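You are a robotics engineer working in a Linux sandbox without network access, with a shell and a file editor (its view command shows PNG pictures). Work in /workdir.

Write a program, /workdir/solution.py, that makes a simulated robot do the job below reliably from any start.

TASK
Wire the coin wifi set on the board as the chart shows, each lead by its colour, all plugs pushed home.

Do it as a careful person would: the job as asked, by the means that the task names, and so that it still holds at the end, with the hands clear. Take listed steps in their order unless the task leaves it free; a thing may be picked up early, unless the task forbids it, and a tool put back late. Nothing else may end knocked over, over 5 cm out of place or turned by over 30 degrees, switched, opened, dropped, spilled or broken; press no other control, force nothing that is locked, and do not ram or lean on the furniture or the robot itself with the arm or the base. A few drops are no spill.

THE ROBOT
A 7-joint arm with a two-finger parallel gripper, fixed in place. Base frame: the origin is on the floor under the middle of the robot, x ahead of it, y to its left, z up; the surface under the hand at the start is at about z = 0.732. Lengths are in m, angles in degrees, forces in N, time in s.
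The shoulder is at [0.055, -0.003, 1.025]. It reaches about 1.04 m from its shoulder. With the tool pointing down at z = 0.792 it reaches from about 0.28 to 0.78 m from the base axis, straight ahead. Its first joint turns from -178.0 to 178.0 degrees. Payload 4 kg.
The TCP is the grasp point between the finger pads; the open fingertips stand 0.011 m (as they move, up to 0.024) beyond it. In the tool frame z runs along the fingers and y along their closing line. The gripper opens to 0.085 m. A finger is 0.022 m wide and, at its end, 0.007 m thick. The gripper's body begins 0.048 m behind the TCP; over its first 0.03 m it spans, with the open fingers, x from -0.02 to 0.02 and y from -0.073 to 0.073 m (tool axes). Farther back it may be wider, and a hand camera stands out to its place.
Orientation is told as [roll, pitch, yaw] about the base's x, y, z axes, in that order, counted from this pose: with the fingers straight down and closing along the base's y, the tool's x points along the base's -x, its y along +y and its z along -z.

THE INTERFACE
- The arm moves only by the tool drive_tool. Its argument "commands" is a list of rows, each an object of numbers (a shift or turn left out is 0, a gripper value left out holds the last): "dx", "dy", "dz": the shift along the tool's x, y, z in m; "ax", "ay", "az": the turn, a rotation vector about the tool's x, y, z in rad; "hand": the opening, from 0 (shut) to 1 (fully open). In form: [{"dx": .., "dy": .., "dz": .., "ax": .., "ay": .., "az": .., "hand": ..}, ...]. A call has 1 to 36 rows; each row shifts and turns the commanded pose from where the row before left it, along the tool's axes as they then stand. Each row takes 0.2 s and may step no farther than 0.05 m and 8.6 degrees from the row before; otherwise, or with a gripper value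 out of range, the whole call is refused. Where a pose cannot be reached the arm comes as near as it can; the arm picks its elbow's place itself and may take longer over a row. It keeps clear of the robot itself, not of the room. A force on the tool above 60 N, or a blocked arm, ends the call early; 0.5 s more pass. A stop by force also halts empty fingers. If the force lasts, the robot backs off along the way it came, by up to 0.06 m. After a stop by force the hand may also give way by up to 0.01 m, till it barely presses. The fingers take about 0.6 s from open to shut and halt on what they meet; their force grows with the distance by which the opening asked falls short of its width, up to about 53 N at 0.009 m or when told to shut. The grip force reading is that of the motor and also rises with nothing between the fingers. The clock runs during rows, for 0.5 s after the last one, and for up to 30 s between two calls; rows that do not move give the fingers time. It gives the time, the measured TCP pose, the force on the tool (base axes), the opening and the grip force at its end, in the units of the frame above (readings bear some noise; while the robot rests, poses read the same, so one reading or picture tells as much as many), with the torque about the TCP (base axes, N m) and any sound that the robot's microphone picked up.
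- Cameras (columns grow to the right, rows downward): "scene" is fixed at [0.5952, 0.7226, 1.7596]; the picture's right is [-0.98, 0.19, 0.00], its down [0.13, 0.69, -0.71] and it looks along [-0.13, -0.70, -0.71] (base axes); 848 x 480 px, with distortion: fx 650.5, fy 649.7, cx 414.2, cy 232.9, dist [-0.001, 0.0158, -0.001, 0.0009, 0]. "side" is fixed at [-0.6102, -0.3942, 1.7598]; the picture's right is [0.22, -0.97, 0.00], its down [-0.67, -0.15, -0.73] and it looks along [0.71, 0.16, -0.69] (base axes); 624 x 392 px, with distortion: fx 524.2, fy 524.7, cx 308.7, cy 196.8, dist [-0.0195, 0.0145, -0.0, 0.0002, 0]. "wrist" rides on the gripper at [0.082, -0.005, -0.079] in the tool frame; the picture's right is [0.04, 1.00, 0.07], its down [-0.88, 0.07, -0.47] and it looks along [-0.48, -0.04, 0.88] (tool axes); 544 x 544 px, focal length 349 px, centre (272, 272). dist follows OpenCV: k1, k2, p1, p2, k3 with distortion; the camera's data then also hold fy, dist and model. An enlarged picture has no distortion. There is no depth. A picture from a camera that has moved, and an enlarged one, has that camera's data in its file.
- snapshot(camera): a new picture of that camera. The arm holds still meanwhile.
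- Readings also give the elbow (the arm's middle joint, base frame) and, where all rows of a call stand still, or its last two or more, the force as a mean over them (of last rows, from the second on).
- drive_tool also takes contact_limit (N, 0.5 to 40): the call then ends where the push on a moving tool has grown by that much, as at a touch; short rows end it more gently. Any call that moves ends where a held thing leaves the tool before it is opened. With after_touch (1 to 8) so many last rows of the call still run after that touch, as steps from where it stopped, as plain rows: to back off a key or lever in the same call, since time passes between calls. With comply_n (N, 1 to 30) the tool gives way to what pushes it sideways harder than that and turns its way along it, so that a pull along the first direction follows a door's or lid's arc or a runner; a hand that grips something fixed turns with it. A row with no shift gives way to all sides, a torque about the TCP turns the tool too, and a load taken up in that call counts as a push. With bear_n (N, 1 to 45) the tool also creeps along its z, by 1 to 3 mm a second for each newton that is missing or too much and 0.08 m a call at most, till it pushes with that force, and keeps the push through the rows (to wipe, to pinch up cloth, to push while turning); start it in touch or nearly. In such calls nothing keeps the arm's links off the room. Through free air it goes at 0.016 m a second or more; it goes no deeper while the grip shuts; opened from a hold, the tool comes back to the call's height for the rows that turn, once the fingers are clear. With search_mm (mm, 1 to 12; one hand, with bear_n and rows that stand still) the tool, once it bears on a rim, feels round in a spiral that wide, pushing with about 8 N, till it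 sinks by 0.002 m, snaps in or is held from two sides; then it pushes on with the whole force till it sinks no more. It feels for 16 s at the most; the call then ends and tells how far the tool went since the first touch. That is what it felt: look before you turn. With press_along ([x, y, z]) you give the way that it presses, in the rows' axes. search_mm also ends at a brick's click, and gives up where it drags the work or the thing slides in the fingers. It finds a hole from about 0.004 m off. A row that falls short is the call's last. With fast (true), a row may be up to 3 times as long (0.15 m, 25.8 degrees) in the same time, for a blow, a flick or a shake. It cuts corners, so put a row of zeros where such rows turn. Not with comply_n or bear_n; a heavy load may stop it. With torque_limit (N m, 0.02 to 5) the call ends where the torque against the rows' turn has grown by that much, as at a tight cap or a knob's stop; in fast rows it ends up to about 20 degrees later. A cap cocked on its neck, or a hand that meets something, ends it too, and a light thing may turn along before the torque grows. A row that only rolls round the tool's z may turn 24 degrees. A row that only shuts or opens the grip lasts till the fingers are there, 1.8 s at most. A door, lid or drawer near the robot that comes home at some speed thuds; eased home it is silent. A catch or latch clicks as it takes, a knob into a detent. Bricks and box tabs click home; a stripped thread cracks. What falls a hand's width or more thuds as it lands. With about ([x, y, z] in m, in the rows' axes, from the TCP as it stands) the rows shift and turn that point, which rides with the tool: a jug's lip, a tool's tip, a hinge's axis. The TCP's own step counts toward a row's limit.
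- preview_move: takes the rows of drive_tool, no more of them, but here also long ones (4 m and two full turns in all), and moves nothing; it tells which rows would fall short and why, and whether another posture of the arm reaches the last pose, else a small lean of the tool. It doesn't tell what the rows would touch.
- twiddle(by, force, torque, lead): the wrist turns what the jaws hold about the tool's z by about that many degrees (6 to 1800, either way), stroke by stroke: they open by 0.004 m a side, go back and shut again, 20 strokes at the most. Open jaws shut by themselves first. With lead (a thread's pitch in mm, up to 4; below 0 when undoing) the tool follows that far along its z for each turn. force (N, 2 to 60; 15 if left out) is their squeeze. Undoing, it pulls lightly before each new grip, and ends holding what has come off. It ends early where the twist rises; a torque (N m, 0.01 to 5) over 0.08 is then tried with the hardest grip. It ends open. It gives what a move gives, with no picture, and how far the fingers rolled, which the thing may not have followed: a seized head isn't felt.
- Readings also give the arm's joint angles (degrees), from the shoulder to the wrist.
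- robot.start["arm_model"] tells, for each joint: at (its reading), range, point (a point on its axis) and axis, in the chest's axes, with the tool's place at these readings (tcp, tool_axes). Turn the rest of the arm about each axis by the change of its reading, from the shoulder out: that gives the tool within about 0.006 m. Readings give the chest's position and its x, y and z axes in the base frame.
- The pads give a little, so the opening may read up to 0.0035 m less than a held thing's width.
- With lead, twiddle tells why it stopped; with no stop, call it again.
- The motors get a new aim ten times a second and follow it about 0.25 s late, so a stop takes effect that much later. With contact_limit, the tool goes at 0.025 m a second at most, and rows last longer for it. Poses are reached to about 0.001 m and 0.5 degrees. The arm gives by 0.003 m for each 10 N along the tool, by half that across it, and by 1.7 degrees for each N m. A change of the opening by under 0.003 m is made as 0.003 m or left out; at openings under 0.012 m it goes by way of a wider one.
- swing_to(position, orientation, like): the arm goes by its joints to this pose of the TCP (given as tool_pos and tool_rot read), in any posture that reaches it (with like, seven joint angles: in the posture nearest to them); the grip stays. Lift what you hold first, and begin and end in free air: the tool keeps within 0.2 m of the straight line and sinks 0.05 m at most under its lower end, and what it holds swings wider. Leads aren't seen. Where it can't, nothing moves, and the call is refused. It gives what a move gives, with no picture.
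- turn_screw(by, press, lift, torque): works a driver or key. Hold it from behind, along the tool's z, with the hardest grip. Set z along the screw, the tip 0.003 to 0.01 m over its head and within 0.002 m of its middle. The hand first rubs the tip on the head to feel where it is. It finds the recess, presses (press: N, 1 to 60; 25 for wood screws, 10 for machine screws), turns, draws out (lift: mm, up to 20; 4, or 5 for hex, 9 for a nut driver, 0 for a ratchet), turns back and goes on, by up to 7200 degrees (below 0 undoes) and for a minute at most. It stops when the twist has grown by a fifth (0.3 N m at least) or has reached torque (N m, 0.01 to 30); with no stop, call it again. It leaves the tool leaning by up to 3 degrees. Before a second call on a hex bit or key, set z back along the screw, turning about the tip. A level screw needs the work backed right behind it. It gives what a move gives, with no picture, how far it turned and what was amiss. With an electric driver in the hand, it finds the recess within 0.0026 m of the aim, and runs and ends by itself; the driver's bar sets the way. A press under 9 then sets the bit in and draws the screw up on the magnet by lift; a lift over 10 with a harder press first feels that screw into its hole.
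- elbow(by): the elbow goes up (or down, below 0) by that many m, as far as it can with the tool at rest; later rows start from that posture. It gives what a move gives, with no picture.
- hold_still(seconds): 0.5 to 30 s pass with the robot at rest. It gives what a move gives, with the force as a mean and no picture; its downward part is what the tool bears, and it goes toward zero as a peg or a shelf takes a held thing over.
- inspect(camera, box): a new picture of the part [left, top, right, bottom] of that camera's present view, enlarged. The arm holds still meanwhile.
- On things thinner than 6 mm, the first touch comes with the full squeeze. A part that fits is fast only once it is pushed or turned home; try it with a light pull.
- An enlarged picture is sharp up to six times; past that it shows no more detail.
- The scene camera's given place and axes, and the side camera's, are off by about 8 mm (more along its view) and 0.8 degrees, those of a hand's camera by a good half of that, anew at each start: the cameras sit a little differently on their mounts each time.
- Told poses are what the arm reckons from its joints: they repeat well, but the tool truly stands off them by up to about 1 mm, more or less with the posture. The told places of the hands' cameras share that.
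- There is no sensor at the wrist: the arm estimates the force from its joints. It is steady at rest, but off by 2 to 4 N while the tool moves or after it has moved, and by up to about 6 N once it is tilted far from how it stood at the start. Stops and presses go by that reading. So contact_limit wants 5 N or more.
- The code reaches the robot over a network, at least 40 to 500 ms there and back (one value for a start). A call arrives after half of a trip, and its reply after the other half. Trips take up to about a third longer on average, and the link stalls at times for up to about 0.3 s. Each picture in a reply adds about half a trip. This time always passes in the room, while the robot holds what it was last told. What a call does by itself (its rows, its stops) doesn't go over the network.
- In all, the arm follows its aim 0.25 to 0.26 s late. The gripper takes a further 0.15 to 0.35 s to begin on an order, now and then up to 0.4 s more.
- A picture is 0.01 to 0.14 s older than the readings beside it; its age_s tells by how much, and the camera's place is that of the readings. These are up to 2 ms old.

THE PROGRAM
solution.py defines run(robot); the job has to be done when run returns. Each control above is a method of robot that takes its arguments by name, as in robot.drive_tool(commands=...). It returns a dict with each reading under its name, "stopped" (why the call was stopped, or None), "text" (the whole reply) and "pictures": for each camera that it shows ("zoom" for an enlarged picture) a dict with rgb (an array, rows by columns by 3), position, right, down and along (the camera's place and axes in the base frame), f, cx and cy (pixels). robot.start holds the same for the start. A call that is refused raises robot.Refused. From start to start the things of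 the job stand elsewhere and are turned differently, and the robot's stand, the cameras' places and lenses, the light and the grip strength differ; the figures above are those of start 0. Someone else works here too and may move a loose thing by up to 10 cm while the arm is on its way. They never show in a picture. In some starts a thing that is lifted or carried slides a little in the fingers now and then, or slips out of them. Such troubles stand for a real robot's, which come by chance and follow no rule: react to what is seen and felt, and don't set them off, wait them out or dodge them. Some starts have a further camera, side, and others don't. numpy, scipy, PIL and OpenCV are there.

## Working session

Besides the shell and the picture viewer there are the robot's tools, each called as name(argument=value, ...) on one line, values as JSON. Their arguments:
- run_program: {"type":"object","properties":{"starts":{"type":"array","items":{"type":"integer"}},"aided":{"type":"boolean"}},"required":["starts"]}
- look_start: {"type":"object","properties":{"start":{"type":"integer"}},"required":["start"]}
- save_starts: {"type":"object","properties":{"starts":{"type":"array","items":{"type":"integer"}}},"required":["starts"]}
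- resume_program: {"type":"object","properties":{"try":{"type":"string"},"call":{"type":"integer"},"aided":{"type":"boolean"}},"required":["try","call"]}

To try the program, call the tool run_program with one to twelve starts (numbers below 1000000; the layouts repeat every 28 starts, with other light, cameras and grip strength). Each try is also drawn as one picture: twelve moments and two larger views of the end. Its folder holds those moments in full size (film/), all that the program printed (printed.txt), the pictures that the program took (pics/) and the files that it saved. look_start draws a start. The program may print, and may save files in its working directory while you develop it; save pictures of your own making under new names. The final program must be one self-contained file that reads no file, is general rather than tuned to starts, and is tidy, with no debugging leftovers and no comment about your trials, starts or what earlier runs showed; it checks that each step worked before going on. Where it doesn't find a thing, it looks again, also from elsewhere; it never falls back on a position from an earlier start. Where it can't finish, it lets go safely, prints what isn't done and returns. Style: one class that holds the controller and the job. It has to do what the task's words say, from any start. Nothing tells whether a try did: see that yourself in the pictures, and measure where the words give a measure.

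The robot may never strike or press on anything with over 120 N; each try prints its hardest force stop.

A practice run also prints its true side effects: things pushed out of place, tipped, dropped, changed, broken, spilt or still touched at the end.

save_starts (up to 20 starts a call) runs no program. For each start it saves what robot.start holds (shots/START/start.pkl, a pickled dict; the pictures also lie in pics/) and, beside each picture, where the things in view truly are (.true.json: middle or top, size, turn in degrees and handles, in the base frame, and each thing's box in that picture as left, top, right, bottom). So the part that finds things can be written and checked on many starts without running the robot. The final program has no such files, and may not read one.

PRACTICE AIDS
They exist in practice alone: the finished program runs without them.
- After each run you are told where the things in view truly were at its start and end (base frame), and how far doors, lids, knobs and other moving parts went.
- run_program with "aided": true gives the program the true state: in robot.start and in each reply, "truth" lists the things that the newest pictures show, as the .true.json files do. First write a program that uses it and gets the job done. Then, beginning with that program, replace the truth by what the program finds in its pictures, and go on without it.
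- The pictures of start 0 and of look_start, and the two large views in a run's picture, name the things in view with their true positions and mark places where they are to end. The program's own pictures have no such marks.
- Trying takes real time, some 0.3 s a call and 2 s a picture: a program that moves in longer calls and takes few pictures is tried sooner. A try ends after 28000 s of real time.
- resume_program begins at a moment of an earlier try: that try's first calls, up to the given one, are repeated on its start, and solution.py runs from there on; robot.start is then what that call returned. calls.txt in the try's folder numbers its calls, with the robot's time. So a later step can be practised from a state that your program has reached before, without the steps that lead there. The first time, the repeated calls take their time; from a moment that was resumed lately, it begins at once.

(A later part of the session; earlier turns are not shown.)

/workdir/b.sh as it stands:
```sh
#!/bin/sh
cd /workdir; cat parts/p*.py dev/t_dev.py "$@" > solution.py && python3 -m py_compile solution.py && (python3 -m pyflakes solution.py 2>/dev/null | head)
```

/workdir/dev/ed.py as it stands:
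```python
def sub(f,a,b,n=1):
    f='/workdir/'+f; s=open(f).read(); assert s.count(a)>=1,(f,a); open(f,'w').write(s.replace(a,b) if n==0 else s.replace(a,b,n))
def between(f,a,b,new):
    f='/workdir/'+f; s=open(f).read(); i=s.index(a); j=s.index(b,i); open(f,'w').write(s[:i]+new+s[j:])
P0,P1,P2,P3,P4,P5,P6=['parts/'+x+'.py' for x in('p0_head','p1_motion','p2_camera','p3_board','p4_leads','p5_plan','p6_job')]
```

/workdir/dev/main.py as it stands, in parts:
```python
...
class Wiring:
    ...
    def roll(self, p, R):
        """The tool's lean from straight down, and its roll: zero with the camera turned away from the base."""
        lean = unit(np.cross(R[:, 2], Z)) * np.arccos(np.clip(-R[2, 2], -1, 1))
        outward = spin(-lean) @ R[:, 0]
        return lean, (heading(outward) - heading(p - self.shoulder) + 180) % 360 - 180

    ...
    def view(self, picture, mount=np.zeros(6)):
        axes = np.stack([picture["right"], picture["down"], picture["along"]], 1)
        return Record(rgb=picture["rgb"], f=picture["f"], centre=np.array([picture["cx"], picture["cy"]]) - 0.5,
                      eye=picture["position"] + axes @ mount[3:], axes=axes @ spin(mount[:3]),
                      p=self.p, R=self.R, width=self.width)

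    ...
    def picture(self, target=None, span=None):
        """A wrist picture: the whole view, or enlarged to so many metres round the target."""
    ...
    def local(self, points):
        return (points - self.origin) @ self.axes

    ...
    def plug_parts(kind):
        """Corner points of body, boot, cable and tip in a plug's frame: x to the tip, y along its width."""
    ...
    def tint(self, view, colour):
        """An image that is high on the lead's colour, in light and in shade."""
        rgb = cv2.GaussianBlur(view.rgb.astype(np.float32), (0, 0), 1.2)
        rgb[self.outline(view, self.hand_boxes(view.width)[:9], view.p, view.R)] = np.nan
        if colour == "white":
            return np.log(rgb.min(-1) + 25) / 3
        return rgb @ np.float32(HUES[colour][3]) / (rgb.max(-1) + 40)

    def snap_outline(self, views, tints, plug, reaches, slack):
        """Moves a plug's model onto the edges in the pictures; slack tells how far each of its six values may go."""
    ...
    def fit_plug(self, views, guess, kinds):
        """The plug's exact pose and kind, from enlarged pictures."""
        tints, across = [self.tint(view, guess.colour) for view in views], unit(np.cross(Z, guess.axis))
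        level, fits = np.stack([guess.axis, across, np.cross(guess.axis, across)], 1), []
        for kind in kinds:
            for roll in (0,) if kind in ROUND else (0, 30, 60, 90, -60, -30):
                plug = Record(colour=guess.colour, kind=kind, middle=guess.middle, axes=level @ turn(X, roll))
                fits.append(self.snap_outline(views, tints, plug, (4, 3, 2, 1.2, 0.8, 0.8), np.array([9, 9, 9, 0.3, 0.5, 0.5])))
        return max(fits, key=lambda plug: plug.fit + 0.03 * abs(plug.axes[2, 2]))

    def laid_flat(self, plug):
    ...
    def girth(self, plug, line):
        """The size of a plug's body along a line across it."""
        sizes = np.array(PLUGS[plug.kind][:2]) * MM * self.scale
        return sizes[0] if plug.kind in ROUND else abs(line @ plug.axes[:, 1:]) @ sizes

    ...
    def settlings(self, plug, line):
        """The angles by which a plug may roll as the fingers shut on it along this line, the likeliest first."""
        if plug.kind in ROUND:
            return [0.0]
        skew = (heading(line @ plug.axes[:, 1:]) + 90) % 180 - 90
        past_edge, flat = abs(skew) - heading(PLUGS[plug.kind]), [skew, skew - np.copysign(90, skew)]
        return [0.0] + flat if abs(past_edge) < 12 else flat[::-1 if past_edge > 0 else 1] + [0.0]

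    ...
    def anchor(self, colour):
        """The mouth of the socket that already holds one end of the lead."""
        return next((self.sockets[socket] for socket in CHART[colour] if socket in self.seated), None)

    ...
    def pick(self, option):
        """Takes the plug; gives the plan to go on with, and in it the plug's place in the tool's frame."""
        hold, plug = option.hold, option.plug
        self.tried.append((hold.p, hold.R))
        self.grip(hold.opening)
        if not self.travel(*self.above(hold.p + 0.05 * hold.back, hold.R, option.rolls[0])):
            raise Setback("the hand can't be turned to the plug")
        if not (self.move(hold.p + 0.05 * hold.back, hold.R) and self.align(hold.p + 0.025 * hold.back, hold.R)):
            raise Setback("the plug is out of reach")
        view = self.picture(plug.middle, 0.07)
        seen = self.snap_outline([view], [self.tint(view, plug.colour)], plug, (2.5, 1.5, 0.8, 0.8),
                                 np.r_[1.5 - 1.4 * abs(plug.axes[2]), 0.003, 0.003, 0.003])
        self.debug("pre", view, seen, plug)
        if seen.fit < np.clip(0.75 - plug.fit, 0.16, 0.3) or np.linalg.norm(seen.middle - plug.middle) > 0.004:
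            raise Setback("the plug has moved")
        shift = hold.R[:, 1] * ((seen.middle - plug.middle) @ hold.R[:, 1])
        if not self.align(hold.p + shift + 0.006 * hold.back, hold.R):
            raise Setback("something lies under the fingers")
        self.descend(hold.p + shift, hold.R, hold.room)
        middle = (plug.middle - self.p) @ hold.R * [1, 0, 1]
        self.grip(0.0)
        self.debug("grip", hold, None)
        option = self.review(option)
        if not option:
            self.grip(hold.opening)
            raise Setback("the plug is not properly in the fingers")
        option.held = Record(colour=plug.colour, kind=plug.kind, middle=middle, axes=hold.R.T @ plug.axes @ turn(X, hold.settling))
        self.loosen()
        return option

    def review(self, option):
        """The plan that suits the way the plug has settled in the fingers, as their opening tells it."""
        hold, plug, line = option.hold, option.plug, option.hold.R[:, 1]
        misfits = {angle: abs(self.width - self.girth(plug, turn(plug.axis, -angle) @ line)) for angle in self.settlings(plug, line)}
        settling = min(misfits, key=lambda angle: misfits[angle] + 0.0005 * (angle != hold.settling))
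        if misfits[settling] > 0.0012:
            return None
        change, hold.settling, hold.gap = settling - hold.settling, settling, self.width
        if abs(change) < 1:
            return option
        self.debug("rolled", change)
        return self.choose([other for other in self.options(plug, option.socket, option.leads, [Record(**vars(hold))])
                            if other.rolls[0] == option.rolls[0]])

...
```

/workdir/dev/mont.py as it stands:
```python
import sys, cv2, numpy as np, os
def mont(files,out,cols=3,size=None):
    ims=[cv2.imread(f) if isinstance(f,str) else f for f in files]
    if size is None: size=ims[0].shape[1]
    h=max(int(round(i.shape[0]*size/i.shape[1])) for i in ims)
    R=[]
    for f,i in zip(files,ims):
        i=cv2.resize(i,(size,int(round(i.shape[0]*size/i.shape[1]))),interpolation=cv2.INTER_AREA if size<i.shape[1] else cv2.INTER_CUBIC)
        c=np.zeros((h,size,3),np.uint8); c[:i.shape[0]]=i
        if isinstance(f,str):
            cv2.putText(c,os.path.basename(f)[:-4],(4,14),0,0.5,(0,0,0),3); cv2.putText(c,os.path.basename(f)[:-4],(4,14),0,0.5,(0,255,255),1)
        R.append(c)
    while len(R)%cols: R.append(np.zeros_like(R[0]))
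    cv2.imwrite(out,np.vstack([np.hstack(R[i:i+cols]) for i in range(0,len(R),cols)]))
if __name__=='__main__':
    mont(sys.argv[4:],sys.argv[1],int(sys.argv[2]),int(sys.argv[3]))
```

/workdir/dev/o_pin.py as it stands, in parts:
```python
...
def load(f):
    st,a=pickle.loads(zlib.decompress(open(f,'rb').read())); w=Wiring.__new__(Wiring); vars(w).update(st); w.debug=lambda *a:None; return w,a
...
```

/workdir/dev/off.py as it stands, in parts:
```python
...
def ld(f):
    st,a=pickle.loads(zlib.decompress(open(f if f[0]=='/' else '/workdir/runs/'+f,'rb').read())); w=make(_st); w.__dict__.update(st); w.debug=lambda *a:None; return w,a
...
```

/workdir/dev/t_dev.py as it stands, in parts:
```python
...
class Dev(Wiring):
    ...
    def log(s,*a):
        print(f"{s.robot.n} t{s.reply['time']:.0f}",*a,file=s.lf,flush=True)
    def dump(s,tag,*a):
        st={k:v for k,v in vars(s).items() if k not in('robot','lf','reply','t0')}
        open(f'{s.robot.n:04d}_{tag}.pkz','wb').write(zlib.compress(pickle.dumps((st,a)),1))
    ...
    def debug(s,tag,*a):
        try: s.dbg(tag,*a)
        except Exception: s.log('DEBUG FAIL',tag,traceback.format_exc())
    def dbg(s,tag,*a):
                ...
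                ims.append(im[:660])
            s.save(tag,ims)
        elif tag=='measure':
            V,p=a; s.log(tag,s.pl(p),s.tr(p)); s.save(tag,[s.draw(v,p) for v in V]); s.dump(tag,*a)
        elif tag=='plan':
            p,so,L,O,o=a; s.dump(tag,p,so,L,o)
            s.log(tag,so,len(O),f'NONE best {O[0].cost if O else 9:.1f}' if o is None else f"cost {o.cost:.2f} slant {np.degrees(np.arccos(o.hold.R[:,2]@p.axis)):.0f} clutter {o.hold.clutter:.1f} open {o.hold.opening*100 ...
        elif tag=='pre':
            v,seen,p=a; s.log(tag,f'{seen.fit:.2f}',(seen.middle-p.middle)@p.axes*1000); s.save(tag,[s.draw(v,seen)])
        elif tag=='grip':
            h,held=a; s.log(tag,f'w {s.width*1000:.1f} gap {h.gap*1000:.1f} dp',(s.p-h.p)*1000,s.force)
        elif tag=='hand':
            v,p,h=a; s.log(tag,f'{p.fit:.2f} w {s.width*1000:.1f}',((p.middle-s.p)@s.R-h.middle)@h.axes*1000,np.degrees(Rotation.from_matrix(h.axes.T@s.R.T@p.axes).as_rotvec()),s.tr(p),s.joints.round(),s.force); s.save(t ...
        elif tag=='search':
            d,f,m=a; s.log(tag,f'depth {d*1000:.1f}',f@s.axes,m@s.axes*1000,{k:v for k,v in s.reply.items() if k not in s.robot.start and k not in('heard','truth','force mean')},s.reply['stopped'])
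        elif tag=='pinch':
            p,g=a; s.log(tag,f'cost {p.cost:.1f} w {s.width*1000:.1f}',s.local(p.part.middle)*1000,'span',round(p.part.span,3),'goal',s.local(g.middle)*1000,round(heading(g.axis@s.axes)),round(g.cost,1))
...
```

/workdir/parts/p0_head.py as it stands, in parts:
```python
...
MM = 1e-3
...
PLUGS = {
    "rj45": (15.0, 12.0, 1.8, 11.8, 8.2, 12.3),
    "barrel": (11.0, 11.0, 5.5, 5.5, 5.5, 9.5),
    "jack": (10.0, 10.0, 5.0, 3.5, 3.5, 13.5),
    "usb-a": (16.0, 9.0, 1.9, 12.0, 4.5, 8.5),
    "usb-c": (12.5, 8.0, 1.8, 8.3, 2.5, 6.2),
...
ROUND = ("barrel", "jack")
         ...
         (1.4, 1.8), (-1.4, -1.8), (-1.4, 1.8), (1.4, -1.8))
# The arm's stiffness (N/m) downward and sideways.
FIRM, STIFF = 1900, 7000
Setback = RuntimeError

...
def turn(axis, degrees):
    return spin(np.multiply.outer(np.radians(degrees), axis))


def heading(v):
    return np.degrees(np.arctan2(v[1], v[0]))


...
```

```bash
cd /workdir/dev && cat > o_roll.py <<'E'
from off import *
import json,multiprocessing as mp
cv2.setNumThreads(1)
def collect():
    out=[]
    for f in sorted(glob.glob('/workdir/runs/01[57]_*/log.txt')+glob.glob('/workdir/runs/02*/log.txt')):
        d=os.path.dirname(f); c=None
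        for l in open(f):
            w=l.split()
            if len(w)<4: continue
            if w[2]=='measure': m,kind=int(w[0]),w[4]
            if w[2]=='plan': pl=int(w[0])
            if w[2]=='pre': pre=int(w[0])
            if w[2]=='grip' and kind not in ROUND: c=[d,kind,m,pl,pre,float(w[4]),0,0,'']; out.append(c)
            if c and w[2]=='press': c[6]+=1
            if c and w[2]=='wiggle': c[7]+=1
            if c and w[2] in('SEATED','SETBACK'): c[8]=w[2][:4]; c=None
    return out
def preview(w,d,pre,hold):
    j=json.load(open(f'{d}/pics/{pre+1:03d}_zoom.json')); j['rgb']=cv2.imread(f'{d}/pics/{pre+1:03d}_zoom.png')[:,:,::-1].copy()
    A=np.stack([j['right'],j['down'],j['along']],1); w.R=A@w.eye_axes.T; w.p=np.array(j['position'])-w.R@w.eye_offset; w.width=hold.opening
    return w.view(j,w.mount)
def rollof(p): return (np.degrees(np.arctan2(p.axes[2,1],p.axes[2,2]))+90)%180-90
def job(c):
    d,kind,m,pl,pre,wd=c[:6]
    _,(p,so,L,o)=ld(f'{d}/{pl:04d}_plan.pkz'); w,(V,p0)=ld(f'{d}/{m:04d}_measure.pkz'); w.shapes={k:w.plug_parts(k) for k in PLUGS}
    q=w.fit_plug(V,p0,[kind]); v=preview(w,d,pre,o.hold); T=[w.tint(v,q.colour)]; fits=[]
    for a,s in ((0,.003),(0,.3),(25,.3),(-25,.3),(50,.3),(-50,.3),(90,.3)):
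        g=Record(**vars(q)); g.axes=q.axes@turn(X,a)
        fits.append(w.snap_outline([v],T,g,(2.5,1.5,.8,.8),np.r_[1.5-1.4*abs(g.axes[2]),s,.003,.003]))
    b=max(fits[1:],key=lambda f:f.fit); ln=o.hold.R[:,1]
    return c,[rollof(p0),p0.fit,rollof(q),q.fit,fits[0].fit,rollof(b),b.fit,w.girth(q,ln)*1e3,w.girth(b,ln)*1e3,np.degrees(np.arcsin(q.axis[2]))]
if __name__=='__main__':
    R=mp.Pool(2).map(job,collect()); pickle.dump(R,open('/tmp/roll.pkl','wb')); print(len(R))
    df=lambda a,b:abs((a-b+90)%180-90)
    for c,r in R:
        if df(r[0],r[2])>6 or df(r[2],r[5])>6:
            print(c[0][-11:],c[1],c[4],'old %.0f %.2f new %.0f %.2f pre %.2f -> %.0f %.2f girth %.1f %.1f pitch %.0f'%tuple(r),'w',*c[5:])
E
time python3 o_roll.py
```

```text
multiprocessing.pool.RemoteTraceback: 
"""
Traceback (most recent call last):
  File "/workdir/dev/o_roll.py", line 27, in job
    q=w.fit_plug(V,p0,[kind]); v=preview(w,d,pre,o.hold); T=[w.tint(v,q.colour)]; fits=[]
                                 ~~~~~~~^^^^^^^^^^^^^^^^
  File "/workdir/dev/o_roll.py", line 20, in preview
    j=json.load(open(f'{d}/pics/{pre+1:03d}_zoom.json')); j['rgb']=cv2.imread(f'{d}/pics/{pre+1:03d}_zoom.png')[:,:,::-1].copy()
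                ~~~~^^^^^^^^^^^^^^^^^^^^^^^^^^^^^^^^^^^
FileNotFoundError: [Errno 2] No such file or directory: '/workdir/runs/015_start20/pics/297_zoom.json'
"""

The above exception was the direct cause of the following exception:

Traceback (most recent call last):
  File "/workdir/dev/o_roll.py", line 34, in <module>
    R=mp.Pool(2).map(job,collect()); pickle.dump(R,open('/tmp/roll.pkl','wb')); print(len(R))
FileNotFoundError: [Errno 2] No such file or directory: '/workdir/runs/015_start20/pics/297_zoom.json'

real	0m1.983s
user	0m3.118s
sys	0m0.167s
```

```bash
cd /workdir/dev && python3 - <<'E'
from ed import *
sub('dev/o_roll.py',"def preview(w,d,pre,hold):\n","def preview(w,d,pre,hold):\n    while not os.path.exists(f'{d}/pics/{pre+1:03d}_zoom.json'): pre-=1\n")
E
time python3 o_roll.py
```

```text
303
/015_start1 usb-a 98 old 1 0.70 new 1 0.77 pre 0.92 -> 50 0.93 girth 15.5 16.6 pitch -0 w 15.3 1 0 SEAT
/015_start1 usb-c 161 old 9 0.72 new -0 0.87 pre 0.35 -> 1 0.36 girth 13.1 13.0 pitch -35 w 12.0 5 1 SEAT
/015_start1 rj45 1524 old -41 0.73 new -39 0.75 pre 0.00 -> -64 0.00 girth 18.5 16.7 pitch -1 w 18.1 1 1 SEAT
015_start12 usb-a 135 old 10 0.72 new -2 0.74 pre 0.19 -> 22 0.22 girth 17.5 17.5 pitch -5 w 16.0 1 1 SEAT
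015_start12 usb-c 199 old -9 0.70 new -19 0.73 pre 0.30 -> -12 0.37 girth 13.8 13.0 pitch -35 w 13.1 5 1 SEAT
015_start12 rj45 1064 old 1 0.85 new 1 0.88 pre 0.01 -> 53 0.01 girth 15.0 18.8 pitch -1 w 14.7 1 1 SEAT
015_start15 rj45 1026 old -81 0.80 new -82 0.82 pre 0.38 -> 89 0.42 girth 12.2 14.4 pitch -12 w 18.5 0 0 SETB
015_start15 rj45 1061 old 2 0.74 new 1 0.76 pre 0.29 -> -76 0.29 girth 15.2 14.8 pitch -16 w 14.7 1 0 SEAT
015_start15 rj45 1128 old 4 0.80 new 0 0.81 pre 0.45 -> -25 0.47 girth 15.8 19.0 pitch 1 w 14.7 1 1 SEAT
/015_start2 usb-c 237 old -10 0.64 new 3 0.81 pre 0.04 -> -88 0.05 girth 13.3 9.9 pitch -15 w 0.0 0 0 SETB
/015_start2 usb-c 334 old 4 0.72 new -24 0.70 pre 0.27 -> -24 0.28 girth 14.1 14.1 pitch -4 w 0.0 0 0 SETB
015_start20 usb-a 236 old -13 0.70 new -19 0.73 pre 0.29 -> -17 0.28 girth 16.1 15.8 pitch -31 w 15.2 1 0 SEAT
015_start20 rj45 1096 old -1 0.76 new -1 0.82 pre 0.01 -> 49 0.01 girth 14.3 17.9 pitch -14 w 14.0 1 0 SEAT
015_start20 rj45 1266 old -0 0.84 new -1 0.88 pre 0.01 -> 49 0.01 girth 14.3 17.9 pitch 0 w 14.0 1 0 SEAT
/015_start3 usb-c 894 old 5 0.52 new 1 0.59 pre 0.00 -> 26 0.00 girth 13.1 14.6 pitch -14 w 12.4 1 0 SEAT
/015_start6 usb-c 158 old 8 0.51 new -48 0.60 pre 0.17 -> 5 0.23 girth 13.7 13.0 pitch -32 w 12.4 3 0 SEAT
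/015_start6 rj45 1265 old 1 0.66 new 0 0.68 pre 0.01 -> -25 0.01 girth 15.4 18.9 pitch -0 w 14.8 1 0 SEAT
/015_start7 usb-c 157 old -10 0.63 new -0 0.69 pre 0.35 -> -0 0.33 girth 13.1 13.1 pitch -29 w 12.1 1 0 SEAT
/015_start7 rj45 444 old -73 0.43 new -0 0.88 pre 0.00 -> -0 0.00 girth 16.7 16.7 pitch 1 w 15.2 3 4 SETB
/015_start8 usb-c 105 old 8 0.68 new -0 0.80 pre 0.00 -> -0 0.00 girth 13.6 13.6 pitch 0 w 12.9 1 0 SEAT
017_start65 usb-a 94 old -1 0.53 new -10 0.59 pre 0.76 -> 42 0.77 girth 16.4 17.1 pitch -0 w 15.1 1 0 SEAT
017_start65 usb-c 153 old -2 0.57 new -3 0.65 pre 0.23 -> 20 0.27 girth 12.1 14.0 pitch -35 w 12.8 1 1 SEAT
017_start66 usb-a 98 old -5 0.60 new -3 0.68 pre 0.84 -> 47 0.84 girth 15.9 16.6 pitch -0 w 15.7 1 0 SEAT
017_start66 usb-c 158 old 17 0.65 new -28 0.77 pre 0.30 -> 17 0.32 girth 14.1 12.2 pitch -29 w 14.0 0 0 SETB
017_start66 usb-c 205 old -13 0.63 new -29 0.77 pre 0.87 -> -30 0.87 girth 14.0 14.0 pitch -29 w 13.7 0 0 SETB
017_start66 usb-c 246 old -13 0.63 new -29 0.78 pre 0.27 -> 24 0.26 girth 13.9 14.5 pitch -29 w 13.7 0 0 SETB
017_start66 usb-c 293 old -23 0.64 new -29 0.81 pre 0.00 -> -29 0.00 girth 13.0 13.0 pitch -29 w 12.9 1 2 SEAT
017_start66 rj45 2290 old 0 0.84 new 1 0.88 pre 0.36 -> -20 0.54 girth 14.7 17.9 pitch 0 w 14.3 1 0 SEAT
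017_start67 rj45 591 old -90 0.84 new -90 0.87 pre 0.01 -> 0 0.02 girth 12.0 15.0 pitch -16 w 12.0 0 0 SETB
017_start67 rj45 639 old -73 0.82 new -74 0.86 pre 0.05 -> -49 0.07 girth 18.9 15.7 pitch -31 w 18.3 1 1 SEAT
017_start69 usb-c 156 old -4 0.67 new -1 0.82 pre 0.26 -> -25 0.28 girth 12.4 14.0 pitch -30 w 11.9 1 1 SEAT
017_start70 usb-a 95 old 1 0.54 new 2 0.58 pre 0.66 -> 51 0.69 girth 16.2 17.1 pitch 0 w 16.0 2 0 SEAT
017_start70 usb-c 164 old -6 0.66 new -5 0.78 pre 0.22 -> -55 0.23 girth 12.6 14.2 pitch -30 w 12.5 1 0 SEAT
017_start70 rj45 1217 old 0 0.88 new -0 0.90 pre 0.00 -> 90 0.01 girth 15.0 12.0 pitch 0 w 14.7 1 0 SEAT
017_start75 usb-a 98 old 0 0.58 new -2 0.64 pre 0.89 -> 49 0.90 girth 16.4 17.5 pitch 0 w 16.0 1 0 SEAT
017_start75 usb-c 154 old 16 0.67 new 28 0.75 pre 0.22 -> 6 0.26 girth 14.1 13.8 pitch -33 w 12.9 1 0 SEAT
017_start75 rj45 753 old -3 0.78 new -3 0.79 pre 0.18 -> 14 0.33 girth 15.2 18.0 pitch -21 w 14.8 1 0 SEAT
017_start77 usb-c 161 old 10 0.68 new 3 0.82 pre 0.21 -> 4 0.21 girth 12.6 12.5 pitch -29 w 11.9 1 2 SEAT
20_start102 usb-a 97 old 2 0.56 new -5 0.56 pre 0.65 -> -4 0.67 girth 16.5 16.3 pitch 0 w 15.6 1 0 SEAT
020_start78 usb-a 97 old 3 0.58 new 50 0.59 pre 0.91 -> 52 0.94 girth 17.0 16.9 pitch 0 w 15.7 6 2 SEAT
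020_start78 rj45 1124 old 1 0.75 new 1 0.80 pre 0.01 -> 51 0.01 girth 14.7 18.3 pitch -0 w 14.4 1 0 SEAT
020_start79 usb-a 94 old -34 0.52 new 46 0.63 pre 0.06 -> 22 0.09 girth 17.1 17.7 pitch -4 w 15.1 3 2 SEAT
020_start79 rj45 937 old 3 0.39 new 4 0.39 pre 0.14 -> -82 0.17 girth 14.6 12.9 pitch 0 w 14.5 1 0 SEAT
020_start79 rj45 1319 old -0 0.83 new -0 0.83 pre 0.00 -> 90 0.00 girth 14.6 11.7 pitch -0 w 14.5 1 0 SEAT
020_start80 rj45 1462 old 0 0.78 new 0 0.83 pre 0.00 -> 50 0.00 girth 14.6 18.2 pitch -0 w 14.4 1 0 SEAT
020_start82 usb-c 151 old 14 0.68 new 28 0.80 pre 0.29 -> 24 0.31 girth 13.9 13.6 pitch -27 w 12.4 1 0 SEAT
020_start83 usb-c 156 old 13 0.60 new 4 0.71 pre 0.26 -> 25 0.27 girth 13.0 13.3 pitch -28 w 12.0 1 0 SEAT
020_start88 usb-a 146 old -8 0.62 new -15 0.66 pre 0.25 -> -11 0.29 girth 16.0 15.4 pitch -21 w 15.2 1 0 SEAT
020_start88 usb-c 208 old 8 0.72 new 1 0.82 pre 0.34 -> 3 0.35 girth 12.6 12.4 pitch -31 w 12.6 2 1 SETB
020_start88 usb-c 315 old 10 0.42 new -80 0.41 pre 0.00 -> -80 0.00 girth 11.2 11.2 pitch -76 w 10.4 0 0 SETB
21_start101 rj45 593 old -36 0.78 new -37 0.83 pre 0.00 -> -86 0.01 girth 17.4 15.3 pitch -35 w 14.4 1 0 SEAT
21_start104 usb-c 99 old 5 0.48 new -2 0.55 pre 0.51 -> -2 0.52 girth 12.7 12.7 pitch 0 w 11.9 1 1 SEAT
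21_start104 rj45 1066 old -0 0.82 new -0 0.83 pre 0.00 -> -25 0.00 girth 14.2 17.7 pitch 0 w 14.0 1 0 SEAT
021_start84 usb-c 163 old -1 0.62 new 14 0.57 pre 0.31 -> 14 0.31 girth 14.1 14.1 pitch -29 w 14.1 0 0 SETB
021_start84 usb-c 200 old -3 0.56 new 14 0.55 pre 0.31 -> 36 0.30 girth 14.3 14.8 pitch -28 w 14.1 0 0 SETB
021_start84 usb-c 240 old -5 0.57 new 14 0.56 pre 0.34 -> -11 0.34 girth 14.5 13.2 pitch -25 w 14.1 0 0 SETB
021_start84 usb-c 291 old -4 0.58 new 9 0.60 pre 0.29 -> 6 0.30 girth 14.0 13.7 pitch -25 w 13.5 0 0 SETB
021_start84 usb-c 331 old -6 0.57 new 9 0.61 pre 0.90 -> 9 0.90 girth 14.2 14.2 pitch -25 w 14.1 0 0 SETB
021_start84 usb-c 381 old 6 0.60 new 13 0.55 pre 0.33 -> -12 0.33 girth 14.8 12.9 pitch -25 w 14.4 2 0 SETB
021_start84 usb-c 460 old -50 0.53 new -13 0.55 pre 0.00 -> -13 0.00 girth 14.8 14.8 pitch -25 w 14.4 0 0 SETB
021_start84 usb-c 1106 old -48 0.61 new -10 0.56 pre 0.73 -> -10 0.73 girth 14.8 14.8 pitch -26 w 14.1 0 0 SETB
021_start84 usb-c 1153 old -46 0.63 new -49 0.58 pre 0.53 -> -1 0.69 girth 14.2 12.7 pitch -25 w 12.9 1 0 SETB
021_start84 usb-c 1214 old -18 0.60 new -26 0.58 pre 0.05 -> -1 0.11 girth 13.5 14.3 pitch -29 w 12.9 5 1 SEAT
021_start85 usb-a 98 old 9 0.66 new -3 0.77 pre 0.76 -> -48 0.77 girth 16.8 15.6 pitch 0 w 15.9 5 2 SEAT
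021_start85 usb-c 205 old 13 0.69 new 5 0.86 pre 0.00 -> 5 0.00 girth 12.9 12.9 pitch -30 w 12.3 2 1 SEAT
021_start86 usb-c 158 old -7 0.61 new -16 0.71 pre 0.24 -> -15 0.25 girth 13.0 12.8 pitch -32 w 12.2 1 0 SEAT
021_start94 usb-c 160 old -14 0.69 new -27 0.82 pre 0.26 -> -26 0.27 girth 13.6 13.5 pitch -27 w 12.7 5 2 SEAT
021_start94 rj45 1275 old 5 0.81 new 4 0.84 pre 0.13 -> -47 0.16 girth 14.9 18.3 pitch -28 w 14.8 1 1 SEAT
021_start99 usb-c 98 old 7 0.55 new -1 0.64 pre 0.63 -> -1 0.63 girth 13.5 13.5 pitch 0 w 12.8 1 1 SEAT
real	0m43.525s
user	1m17.623s
sys	0m2.085s
```

```bash
cd /workdir/runs/021_start84; sed -n '143,168p' calls.txt | tr '\n' ';'; echo; ls pics | grep -E '^1[4-7][0-9]_.*png' | tr '\n' ' '; echo; grep -E "^(153|154|163|168) " log.txt | cut -c1-60; for n in $(ls pics | grep -E '^1[56][0-9]_.*json'); do echo $n $(cut -c1-50 pics/$n); done
```

```text
143 190.0 s inspect;144 190.1 s inspect;145 192.0 s preview_move;146 193.8 s drive_tool;147 193.8 s inspect;148 194.1 s preview_move;149 195.8 s drive_tool;150 195.9 s inspect;151 196.2 s preview_move;152 199.1 s drive_tool;153 199.2 s inspect;154 200.6 s preview_move;155 201.8 s drive_tool;156 201.8 s preview_move;157 204.3 s drive_tool;158 205.5 s drive_tool;159 207.2 s drive_tool;160 208.2 s drive_tool;161 209.1 s drive_tool;162 210.1 s drive_tool;163 210.2 s inspect;164 211.8 s drive_tool;165 212.8 s drive_tool;166 213.9 s drive_tool;167 214.7 s drive_tool;168 216.3 s drive_tool;
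154_zoom.png 157_zoom.png 158_zoom.png 161_zoom.png 162_zoom.png 166_zoom.png 167_zoom.png 170_zoom.png 173_zoom.png 176_zoom.png 
153 t199 measure white usb-c [   0.1 -117.4    9. ] yaw -58 
154 t199 plan controller 5V 39 cost 1.06 slant 57 clutter 0.
163 t210 pre 0.38 [ 0.1 -0.   0. ]
168 t216 grip w 14.1 gap 12.2 dp [-0.   0.3 -0.3] [-0.1 -1.8
154_zoom.json {"position": [-0.7142, -0.5993, 1.5403], "right":
157_zoom.json {"position": [0.4929, -0.0626, 1.1517], "right": [
158_zoom.json {"position": [0.4929, -0.0626, 1.1517], "right": [
161_zoom.json {"position": [0.5635, -0.2865, 1.1521], "right": [
162_zoom.json {"position": [0.5635, -0.2866, 1.1523], "right": [
166_zoom.json {"position": [0.3312, -0.3162, 1.1523], "right": [
167_zoom.json {"position": [0.3313, -0.3162, 1.1523], "right": [
```

```bash
cd /workdir/dev && python3 - <<'E'
from ed import *
sub('dev/o_roll.py',"    while not os.path.exists(f'{d}/pics/{pre+1:03d}_zoom.json'): pre-=1\n","""    k=sum(1 for l in open(d+'/calls.txt') if ('inspect' in l or 'snapshot' in l) and int(l.split()[0])<=pre)
    pre=sorted({int(f.split('_')[0]) for f in os.listdir(d+'/pics')})[k]-1
""")
E
time python3 o_roll.py
```

```text
303
/015_start1 usb-c 161 old 9 0.72 new -0 0.87 pre 0.75 -> 3 0.82 girth 13.1 12.8 pitch -35 w 12.0 5 1 SEAT
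015_start12 usb-a 135 old 10 0.72 new -2 0.74 pre 0.59 -> 13 0.89 girth 17.5 16.4 pitch -5 w 16.0 1 1 SEAT
015_start12 usb-c 199 old -9 0.70 new -19 0.73 pre 0.88 -> -18 0.90 girth 13.8 13.7 pitch -35 w 13.1 5 1 SEAT
/015_start2 usb-c 237 old -10 0.64 new 3 0.81 pre 0.73 -> -2 0.88 girth 13.3 12.8 pitch -15 w 0.0 0 0 SETB
/015_start2 usb-c 334 old 4 0.72 new -24 0.70 pre 0.89 -> -22 0.93 girth 14.1 14.1 pitch -4 w 0.0 0 0 SETB
015_start20 usb-a 236 old -13 0.70 new -19 0.73 pre 0.69 -> -20 0.69 girth 16.1 16.1 pitch -31 w 15.2 1 0 SEAT
/015_start6 usb-c 158 old 8 0.51 new -48 0.60 pre 0.42 -> 6 0.86 girth 13.7 12.9 pitch -32 w 12.4 3 0 SEAT
/015_start6 rj45 1265 old 1 0.66 new 0 0.68 pre 0.37 -> -86 0.38 girth 15.4 12.9 pitch -0 w 14.8 1 0 SEAT
/015_start7 usb-c 157 old -10 0.63 new -0 0.69 pre 0.90 -> -1 0.90 girth 13.1 13.1 pitch -29 w 12.1 1 0 SEAT
/015_start7 rj45 444 old -73 0.43 new -0 0.88 pre 0.87 -> -2 0.89 girth 16.7 16.5 pitch 1 w 15.2 3 4 SETB
/015_start8 usb-c 105 old 8 0.68 new -0 0.80 pre 0.93 -> 0 0.94 girth 13.6 13.5 pitch 0 w 12.9 1 0 SEAT
017_start65 usb-a 94 old -1 0.53 new -10 0.59 pre 0.67 -> -1 0.93 girth 16.4 15.4 pitch -0 w 15.1 1 0 SEAT
017_start65 usb-c 153 old -2 0.57 new -3 0.65 pre 0.70 -> 12 0.82 girth 12.1 13.5 pitch -35 w 12.8 1 1 SEAT
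017_start66 usb-c 158 old 17 0.65 new -28 0.77 pre 0.83 -> -28 0.82 girth 14.1 14.1 pitch -29 w 14.0 0 0 SETB
017_start66 usb-c 205 old -13 0.63 new -29 0.77 pre 0.84 -> -29 0.84 girth 14.0 13.9 pitch -29 w 13.7 0 0 SETB
017_start66 usb-c 246 old -13 0.63 new -29 0.78 pre 0.86 -> -27 0.86 girth 13.9 13.8 pitch -29 w 13.7 0 0 SETB
017_start66 usb-c 293 old -23 0.64 new -29 0.81 pre 0.79 -> -28 0.79 girth 13.0 12.9 pitch -29 w 12.9 1 2 SEAT
017_start75 usb-c 154 old 16 0.67 new 28 0.75 pre 0.76 -> 27 0.80 girth 14.1 13.9 pitch -33 w 12.9 1 0 SEAT
017_start77 usb-c 161 old 10 0.68 new 3 0.82 pre 0.91 -> 3 0.92 girth 12.6 12.6 pitch -29 w 11.9 1 2 SEAT
20_start102 usb-a 97 old 2 0.56 new -5 0.56 pre 0.71 -> -1 0.90 girth 16.5 16.0 pitch 0 w 15.6 1 0 SEAT
020_start78 usb-a 97 old 3 0.58 new 50 0.59 pre 0.49 -> -2 0.73 girth 17.0 16.4 pitch 0 w 15.7 6 2 SEAT
020_start78 usb-c 220 old 6 0.62 new 4 0.75 pre 0.36 -> 30 0.41 girth 12.5 14.3 pitch -31 w 12.1 1 0 SEAT
020_start79 usb-a 94 old -34 0.52 new 46 0.63 pre 0.31 -> -7 0.65 girth 17.1 16.5 pitch -4 w 15.1 3 2 SEAT
020_start82 usb-c 151 old 14 0.68 new 28 0.80 pre 0.75 -> 27 0.75 girth 13.9 13.8 pitch -27 w 12.4 1 0 SEAT
020_start83 usb-c 156 old 13 0.60 new 4 0.71 pre 0.65 -> 7 0.71 girth 13.0 12.7 pitch -28 w 12.0 1 0 SEAT
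020_start88 usb-a 146 old -8 0.62 new -15 0.66 pre 0.64 -> -15 0.64 girth 16.0 15.9 pitch -21 w 15.2 1 0 SEAT
020_start88 usb-c 208 old 8 0.72 new 1 0.82 pre 0.88 -> 3 0.90 girth 12.6 12.5 pitch -31 w 12.6 2 1 SETB
020_start88 usb-c 315 old 10 0.42 new -80 0.41 pre 0.23 -> -78 0.31 girth 11.2 10.8 pitch -76 w 10.4 0 0 SETB
020_start88 usb-c 1338 old -60 0.69 new -62 0.70 pre 0.62 -> -84 0.66 girth 13.5 13.9 pitch -13 w 12.9 0 0 SETB
21_start104 usb-c 99 old 5 0.48 new -2 0.55 pre 0.68 -> -2 0.68 girth 12.7 12.6 pitch 0 w 11.9 1 1 SEAT
021_start84 usb-c 163 old -1 0.62 new 14 0.57 pre 0.58 -> 12 0.61 girth 14.1 14.0 pitch -29 w 14.1 0 0 SETB
021_start84 usb-c 200 old -3 0.56 new 14 0.55 pre 0.56 -> 14 0.57 girth 14.3 14.3 pitch -28 w 14.1 0 0 SETB
021_start84 usb-c 240 old -5 0.57 new 14 0.56 pre 0.84 -> 9 0.90 girth 14.5 14.1 pitch -25 w 14.1 0 0 SETB
021_start84 usb-c 291 old -4 0.58 new 9 0.60 pre 0.84 -> -13 0.84 girth 14.0 13.7 pitch -25 w 13.5 0 0 SETB
021_start84 usb-c 331 old -6 0.57 new 9 0.61 pre 0.44 -> 6 0.47 girth 14.2 13.9 pitch -25 w 14.1 0 0 SETB
021_start84 usb-c 381 old 6 0.60 new 13 0.55 pre 0.55 -> -5 0.57 girth 14.8 13.8 pitch -25 w 14.4 2 0 SETB
021_start84 usb-c 460 old -50 0.53 new -13 0.55 pre 0.59 -> -14 0.60 girth 14.8 14.9 pitch -25 w 14.4 0 0 SETB
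021_start84 usb-c 1027 old -48 0.57 new -50 0.55 pre 0.22 -> -1 0.44 girth 14.2 12.7 pitch -25 w 13.2 0 0 SETB
021_start84 usb-c 1065 old -46 0.61 new -49 0.57 pre 0.25 -> 8 0.35 girth 12.7 13.4 pitch -25 w 14.4 0 0 SETB
021_start84 usb-c 1106 old -48 0.61 new -10 0.56 pre 0.41 -> -14 0.44 girth 14.8 14.6 pitch -26 w 14.1 0 0 SETB
021_start84 usb-c 1153 old -46 0.63 new -49 0.58 pre 0.26 -> -1 0.51 girth 14.2 12.6 pitch -25 w 12.9 1 0 SETB
021_start84 usb-c 1214 old -18 0.60 new -26 0.58 pre 0.80 -> -24 0.82 girth 13.5 13.3 pitch -29 w 12.9 5 1 SEAT
021_start85 usb-a 98 old 9 0.66 new -3 0.77 pre 0.87 -> -0 0.93 girth 16.8 16.6 pitch 0 w 15.9 5 2 SEAT
021_start85 usb-c 205 old 13 0.69 new 5 0.86 pre 0.91 -> 5 0.91 girth 12.9 12.9 pitch -30 w 12.3 2 1 SEAT
021_start86 usb-c 158 old -7 0.61 new -16 0.71 pre 0.89 -> -15 0.90 girth 13.0 12.9 pitch -32 w 12.2 1 0 SEAT
021_start94 usb-c 160 old -14 0.69 new -27 0.82 pre 0.84 -> -25 0.89 girth 13.6 13.5 pitch -27 w 12.7 5 2 SEAT
021_start99 usb-c 98 old 7 0.55 new -1 0.64 pre 0.79 -> -0 0.78 girth 13.5 13.4 pitch 0 w 12.8 1 1 SEAT
021_start99 usb-a 354 old 19 0.66 new 25 0.73 pre 0.45 -> 33 0.50 girth 18.4 18.4 pitch -33 w 18.0 1 1 SEAT
real	0m41.408s
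user	1m17.614s
sys	0m1.390s
```

```bash
cd /workdir/dev && python3 - <<'E'
from ed import *
sub(P4,'''        return max(fits, key=lambda plug: plug.fit + 0.03 * abs(plug.axes[2, 2]))
''','''
        def merit(plug):
            lowest = self.local(plug.middle + self.scale * self.shapes[plug.kind][0] @ plug.axes.T)[:, 2].min()
            return plug.fit + 0.03 * abs(plug.axes[2, 2]) - np.interp(lowest / MM, (-4, -1), (0.15, 0))

        return max(fits, key=merit)

    def last_look(self, plug):
        """The plug as it shows before the open fingers, from where its roll is seen best."""
        view, fits = self.picture(plug.middle, 0.07), []
        tint = self.tint(view, plug.colour)
        for roll, play in [(0, 0.003)] + [(roll, 0.3) for roll in (0, 25, 50, 90, -50, -25) if plug.kind not in ROUND]:
            guess = Record(colour=plug.colour, kind=plug.kind, middle=plug.middle, axes=plug.axes @ turn(X, roll))
            slack = np.r_[1.5 - 1.4 * abs(guess.axes[2]), play, 0.003, 0.003]
            fits.append(self.snap_outline([view], [tint], guess, (2.5, 1.5, 0.8, 0.8), slack))
        self.debug("pre", view, max(fits, key=lambda seen: seen.fit + 0.07 * (seen is fits[0])), plug)
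        return max(fits, key=lambda seen: seen.fit + 0.07 * (seen is fits[0]))
''')
between(P6,'        view = self.picture(plug.middle, 0.07)\n        seen = self.snap_outline','        if seen.fit < np.clip','        seen = self.last_look(plug)\n')
sub(P6,'''        shift = hold.R[:, 1] * ((seen''','''        twist = heading(seen.axes[:, 1] @ plug.axes[:, 1:])
        plug.axes, hold.settling = plug.axes @ turn(X, twist), hold.settling - twist
        shift = hold.R[:, 1] * ((seen''')
between(P6,'        misfits = {angle:','        self.debug("rolled"','''        ends = self.settlings(plug, line)
        angles = np.r_[ends, np.linspace(0, next(filter(None, ends), 0), 12)]
        misfits = np.array([abs(self.width + GIVE - self.girth(plug, turn(plug.axis, -angle) @ line)) for angle in angles])
        best = 0 if misfits[0] < misfits.min() + 0.0005 else misfits.argmin()
        if misfits[best] > 0.0012:
            return None
        change, hold.settling, hold.gap = (angles[best] - hold.settling + 90) % 180 - 90, angles[best], self.width
        if abs(change) < 2:
            return option
''')
sub(P0,'''# The arm's stiffness (N/m) downward and sideways.
FIRM, STIFF = 1900, 7000
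''','''# The arm's stiffness (N/m) downward and sideways, and how far the pads give on a plug.
FIRM, STIFF, GIVE = 1900, 7000, 0.25 * MM
''')
sub('dev/t_dev.py',"(seen.middle-p.middle)@p.axes*1000); s.save","(seen.middle-p.middle)@p.axes*1000,'twist',round(heading(seen.axes[:,1]@p.axes[:,1:]))); s.save")
E
cat > o_rev.py <<'E'
from o_roll import *
def job2(c):
    d,kind,m,pl,pre,wd=c[:6]
    _,(p,so,L,o)=ld(f'{d}/{pl:04d}_plan.pkz'); w,(V,p0)=ld(f'{d}/{m:04d}_measure.pkz'); w.shapes={k:w.plug_parts(k) for k in PLUGS}
    q=w.fit_plug(V,p0,[kind] if kind=='rj45' or w.anchor('white') is not None else ['usb-a','usb-c']); v=preview(w,d,pre,o.hold); w.picture=lambda *a:v
    s=w.last_look(q); r1=rollof(q)
    planned=p.axes@turn(X,o.hold.settling)
    q.axes=s.axes; o.plug=q; o.hold.settling=heading(planned[:,1]@q.axes[:,1:]); w.width=wd*MM
    w.options=lambda *a:[]; w.choose=lambda a:'replan'; ch=[0]; w.debug=lambda t,*a: ch.append(a[0])
    r=w.review(o); ln=o.hold.R[:,1]
    return c,[rollof(p0),r1,rollof(s),s.fit,(heading(ln@q.axes[:,1:])+90)%180-90,o.hold.settling,ch[-1]],r is None,q.kind
if __name__=='__main__':
    R=mp.Pool(2).map(job2,collect()); df=lambda a,b:abs((a-b+90)%180-90)
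    for c,r,rej,k in R:
        if c[5]>1 and (rej or r[-1] or df(r[1],r[2])>20 or k!=c[1]): print(c[0][-11:],c[1],c[4],'old %.0f new %.0f pre %.0f (%.2f) skew %.0f settle %.0f change %.0f'%tuple(r),'REJ'*rej,k*(k!=c[1]),'w',*c[5:])
E
python3 o_rev.py
```

```text
015_start12 usb-a 93 old -3 new -1 pre -1 (0.94) skew -2 settle -2 change 0 REJ  w 17.6 0 0 SETB
015_start12 usb-c 199 old -9 new -19 pre -19 (0.88) skew 11 settle 4 change -7   w 13.1 5 1 SEAT
015_start15 usb-a 153 old 42 new 45 pre 45 (0.72) skew -31 settle 0 change 4   w 18.0 1 2 SEAT
015_start15 rj45 665 old -41 new -41 pre -41 (0.84) skew 26 settle 0 change -26   w 18.5 1 1 SEAT
015_start15 rj45 1026 old -81 new -82 pre -82 (0.89) skew -89 settle 1 change 0 REJ  w 18.5 0 0 SETB
015_start20 usb-c 161 old -33 new -39 pre -39 (0.87) skew 39 settle 0 change -6   w 13.6 1 0 SETB
/015_start6 usb-c 158 old 8 new -48 pre 6 (0.86) skew 2 settle 2 change 0   w 12.4 3 0 SEAT
/015_start6 rj45 973 old 4 new 3 pre -0 (0.40) skew 4 settle 1 change -4   w 15.6 2 1 SEAT
/015_start7 rj45 444 old -73 new -0 pre -0 (0.87) skew -14 settle -7 change -85   w 15.2 3 4 SETB
/015_start8 usb-c 105 old 8 new -0 pre -0 (0.93) skew 8 settle 4 change -4   w 12.9 1 0 SEAT
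017_start65 usb-c 153 old -2 new -3 pre 12 (0.82) skew -14 settle -5 change 9   w 12.8 1 1 SEAT
017_start65 rj45 736 old 1 new -4 pre -4 (0.94) skew 5 settle 1 change -3   w 14.8 1 1 SEAT
017_start66 usb-c 158 old 17 new -28 pre -28 (0.83) skew 45 settle 0 change -45   w 14.0 0 0 SETB
017_start66 usb-c 205 old -13 new -29 pre -29 (0.84) skew 17 settle 0 change -17   w 13.7 0 0 SETB
017_start66 usb-c 246 old -13 new -29 pre -29 (0.86) skew 17 settle 0 change -17   w 13.7 0 0 SETB
017_start66 usb-c 293 old -23 new -29 pre -29 (0.79) skew 6 settle 0 change -6   w 12.9 1 2 SEAT
017_start67 usb-a 98 old 5 new 2 pre 2 (0.70) skew 4 settle 0 change -4   w 16.4 1 1 SEAT
017_start67 rj45 1015 old -4 new -4 pre -0 (0.82) skew -4 settle -2 change 3   w 15.3 1 0 SEAT
017_start69 rj45 587 old -30 new -32 pre -32 (0.79) skew 17 settle 2 change -16   w 16.8 12 5 SETB
017_start75 rj45 712 old -20 new -20 pre -20 (0.79) skew 1 settle 1 change 0 REJ  w 16.5 0 0 SETB
017_start75 rj45 1098 old -1 new -1 pre -1 (0.58) skew 17 settle 0 change -17   w 17.6 12 16 SETB
020_start78 usb-a 97 old 3 new 50 pre -2 (0.73) skew 6 settle 6 change 0   w 15.7 6 2 SEAT
020_start79 usb-a 94 old -34 new -38 pre -38 (0.37) skew 38 settle 38 change 34   w 15.1 3 2 SEAT
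020_start80 usb-a 96 old 8 new 4 pre -0 (0.92) skew 8 settle 3 change -5   w 16.0 1 2 SEAT
020_start80 usb-c 165 old 6 new 11 pre 11 (0.86) skew -5 settle -1 change 4   w 12.4 1 2 SEAT
020_start88 usb-c 208 old 8 new 1 pre 1 (0.88) skew 7 settle 0 change -7   w 12.6 2 1 SETB
020_start88 usb-c 315 old 10 new -80 pre -78 (0.31) skew -72 settle 2 change 74   w 10.4 0 0 SETB
020_start88 usb-c 1173 old -52 new -56 pre -61 (0.84) skew 46 settle 0 change -9   w 13.7 1 0 SETB
020_start88 usb-c 1338 old -60 new -62 pre -62 (0.62) skew 17 settle 5 change -13   w 12.9 0 0 SETB
020_start88 usb-c 1390 old -61 new -64 pre -64 (0.84) skew 34 settle 0 change -3   w 13.7 4 2 SEAT
21_start101 rj45 522 old 77 new 78 pre 78 (0.81) skew -33 settle 57 change 58   w 11.2 1 0 SETB
21_start104 usb-a 162 old -13 new -11 pre -8 (0.89) skew -5 settle 0 change 5   w 15.7 1 1 SEAT
021_start84 usb-c 163 old -1 new 14 pre 14 (0.58) skew -14 settle 0 change 14   w 14.1 0 0 SETB
021_start84 usb-c 200 old -3 new 14 pre 14 (0.56) skew -17 settle 0 change 17   w 14.1 0 0 SETB
021_start84 usb-c 240 old -5 new 14 pre 14 (0.84) skew -19 settle -2 change 18   w 14.1 0 0 SETB
021_start84 usb-c 291 old -4 new 9 pre 9 (0.84) skew -13 settle -2 change 10   w 13.5 0 0 SETB
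021_start84 usb-c 331 old -6 new 9 pre 9 (0.44) skew -15 settle 0 change 15   w 14.1 0 0 SETB
021_start84 usb-c 381 old 6 new 13 pre 13 (0.55) skew -28 settle 0 change 7   w 14.4 2 0 SETB
021_start84 usb-c 460 old -50 new -13 pre -13 (0.59) skew 29 settle 0 change 61   w 14.4 0 0 SETB
021_start84 usb-c 1027 old -48 new -50 pre -1 (0.44) skew 1 settle 1 change -90   w 13.2 0 0 SETB
021_start84 usb-c 1065 old -46 new -49 pre 8 (0.35) skew 7 settle -83 change 0 REJ  w 14.4 0 0 SETB
021_start84 usb-c 1106 old -48 new -10 pre -10 (0.41) skew 40 settle 0 change 50   w 14.1 0 0 SETB
021_start84 usb-c 1153 old -46 new -49 pre -1 (0.51) skew 1 settle 1 change -90   w 12.9 1 0 SETB
021_start84 usb-c 1214 old -18 new -26 pre -26 (0.80) skew 8 settle 3 change -5   w 12.9 5 1 SEAT
021_start84 rj45 1321 old 4 new 5 pre 1 (0.81) skew 3 settle 1 change -3   w 15.3 2 2 SEAT
021_start85 usb-a 98 old 9 new -3 pre -3 (0.87) skew 11 settle 6 change -5   w 15.9 5 2 SEAT
021_start85 usb-c 205 old 13 new 5 pre 5 (0.91) skew 7 settle 3 change -4   w 12.3 2 1 SEAT
021_start94 usb-c 160 old -14 new -27 pre -27 (0.84) skew 12 settle 7 change -6   w 12.7 5 2 SEAT
021_start99 usb-a 161 old 22 new 26 pre 26 (0.85) skew -41 settle 0 change 4   w 18.4 12 2 SETB
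021_start99 usb-a 354 old 19 new 25 pre 25 (0.45) skew -25 settle 0 change 6   w 18.0 1 1 SEAT
021_start99 rj45 749 old -36 new -38 pre -38 (0.78) skew 23 settle 18 change -4   w 15.6 5 1 SEAT
```

```bash
cd /workdir && ./b.sh
```

```text
(no output)
```

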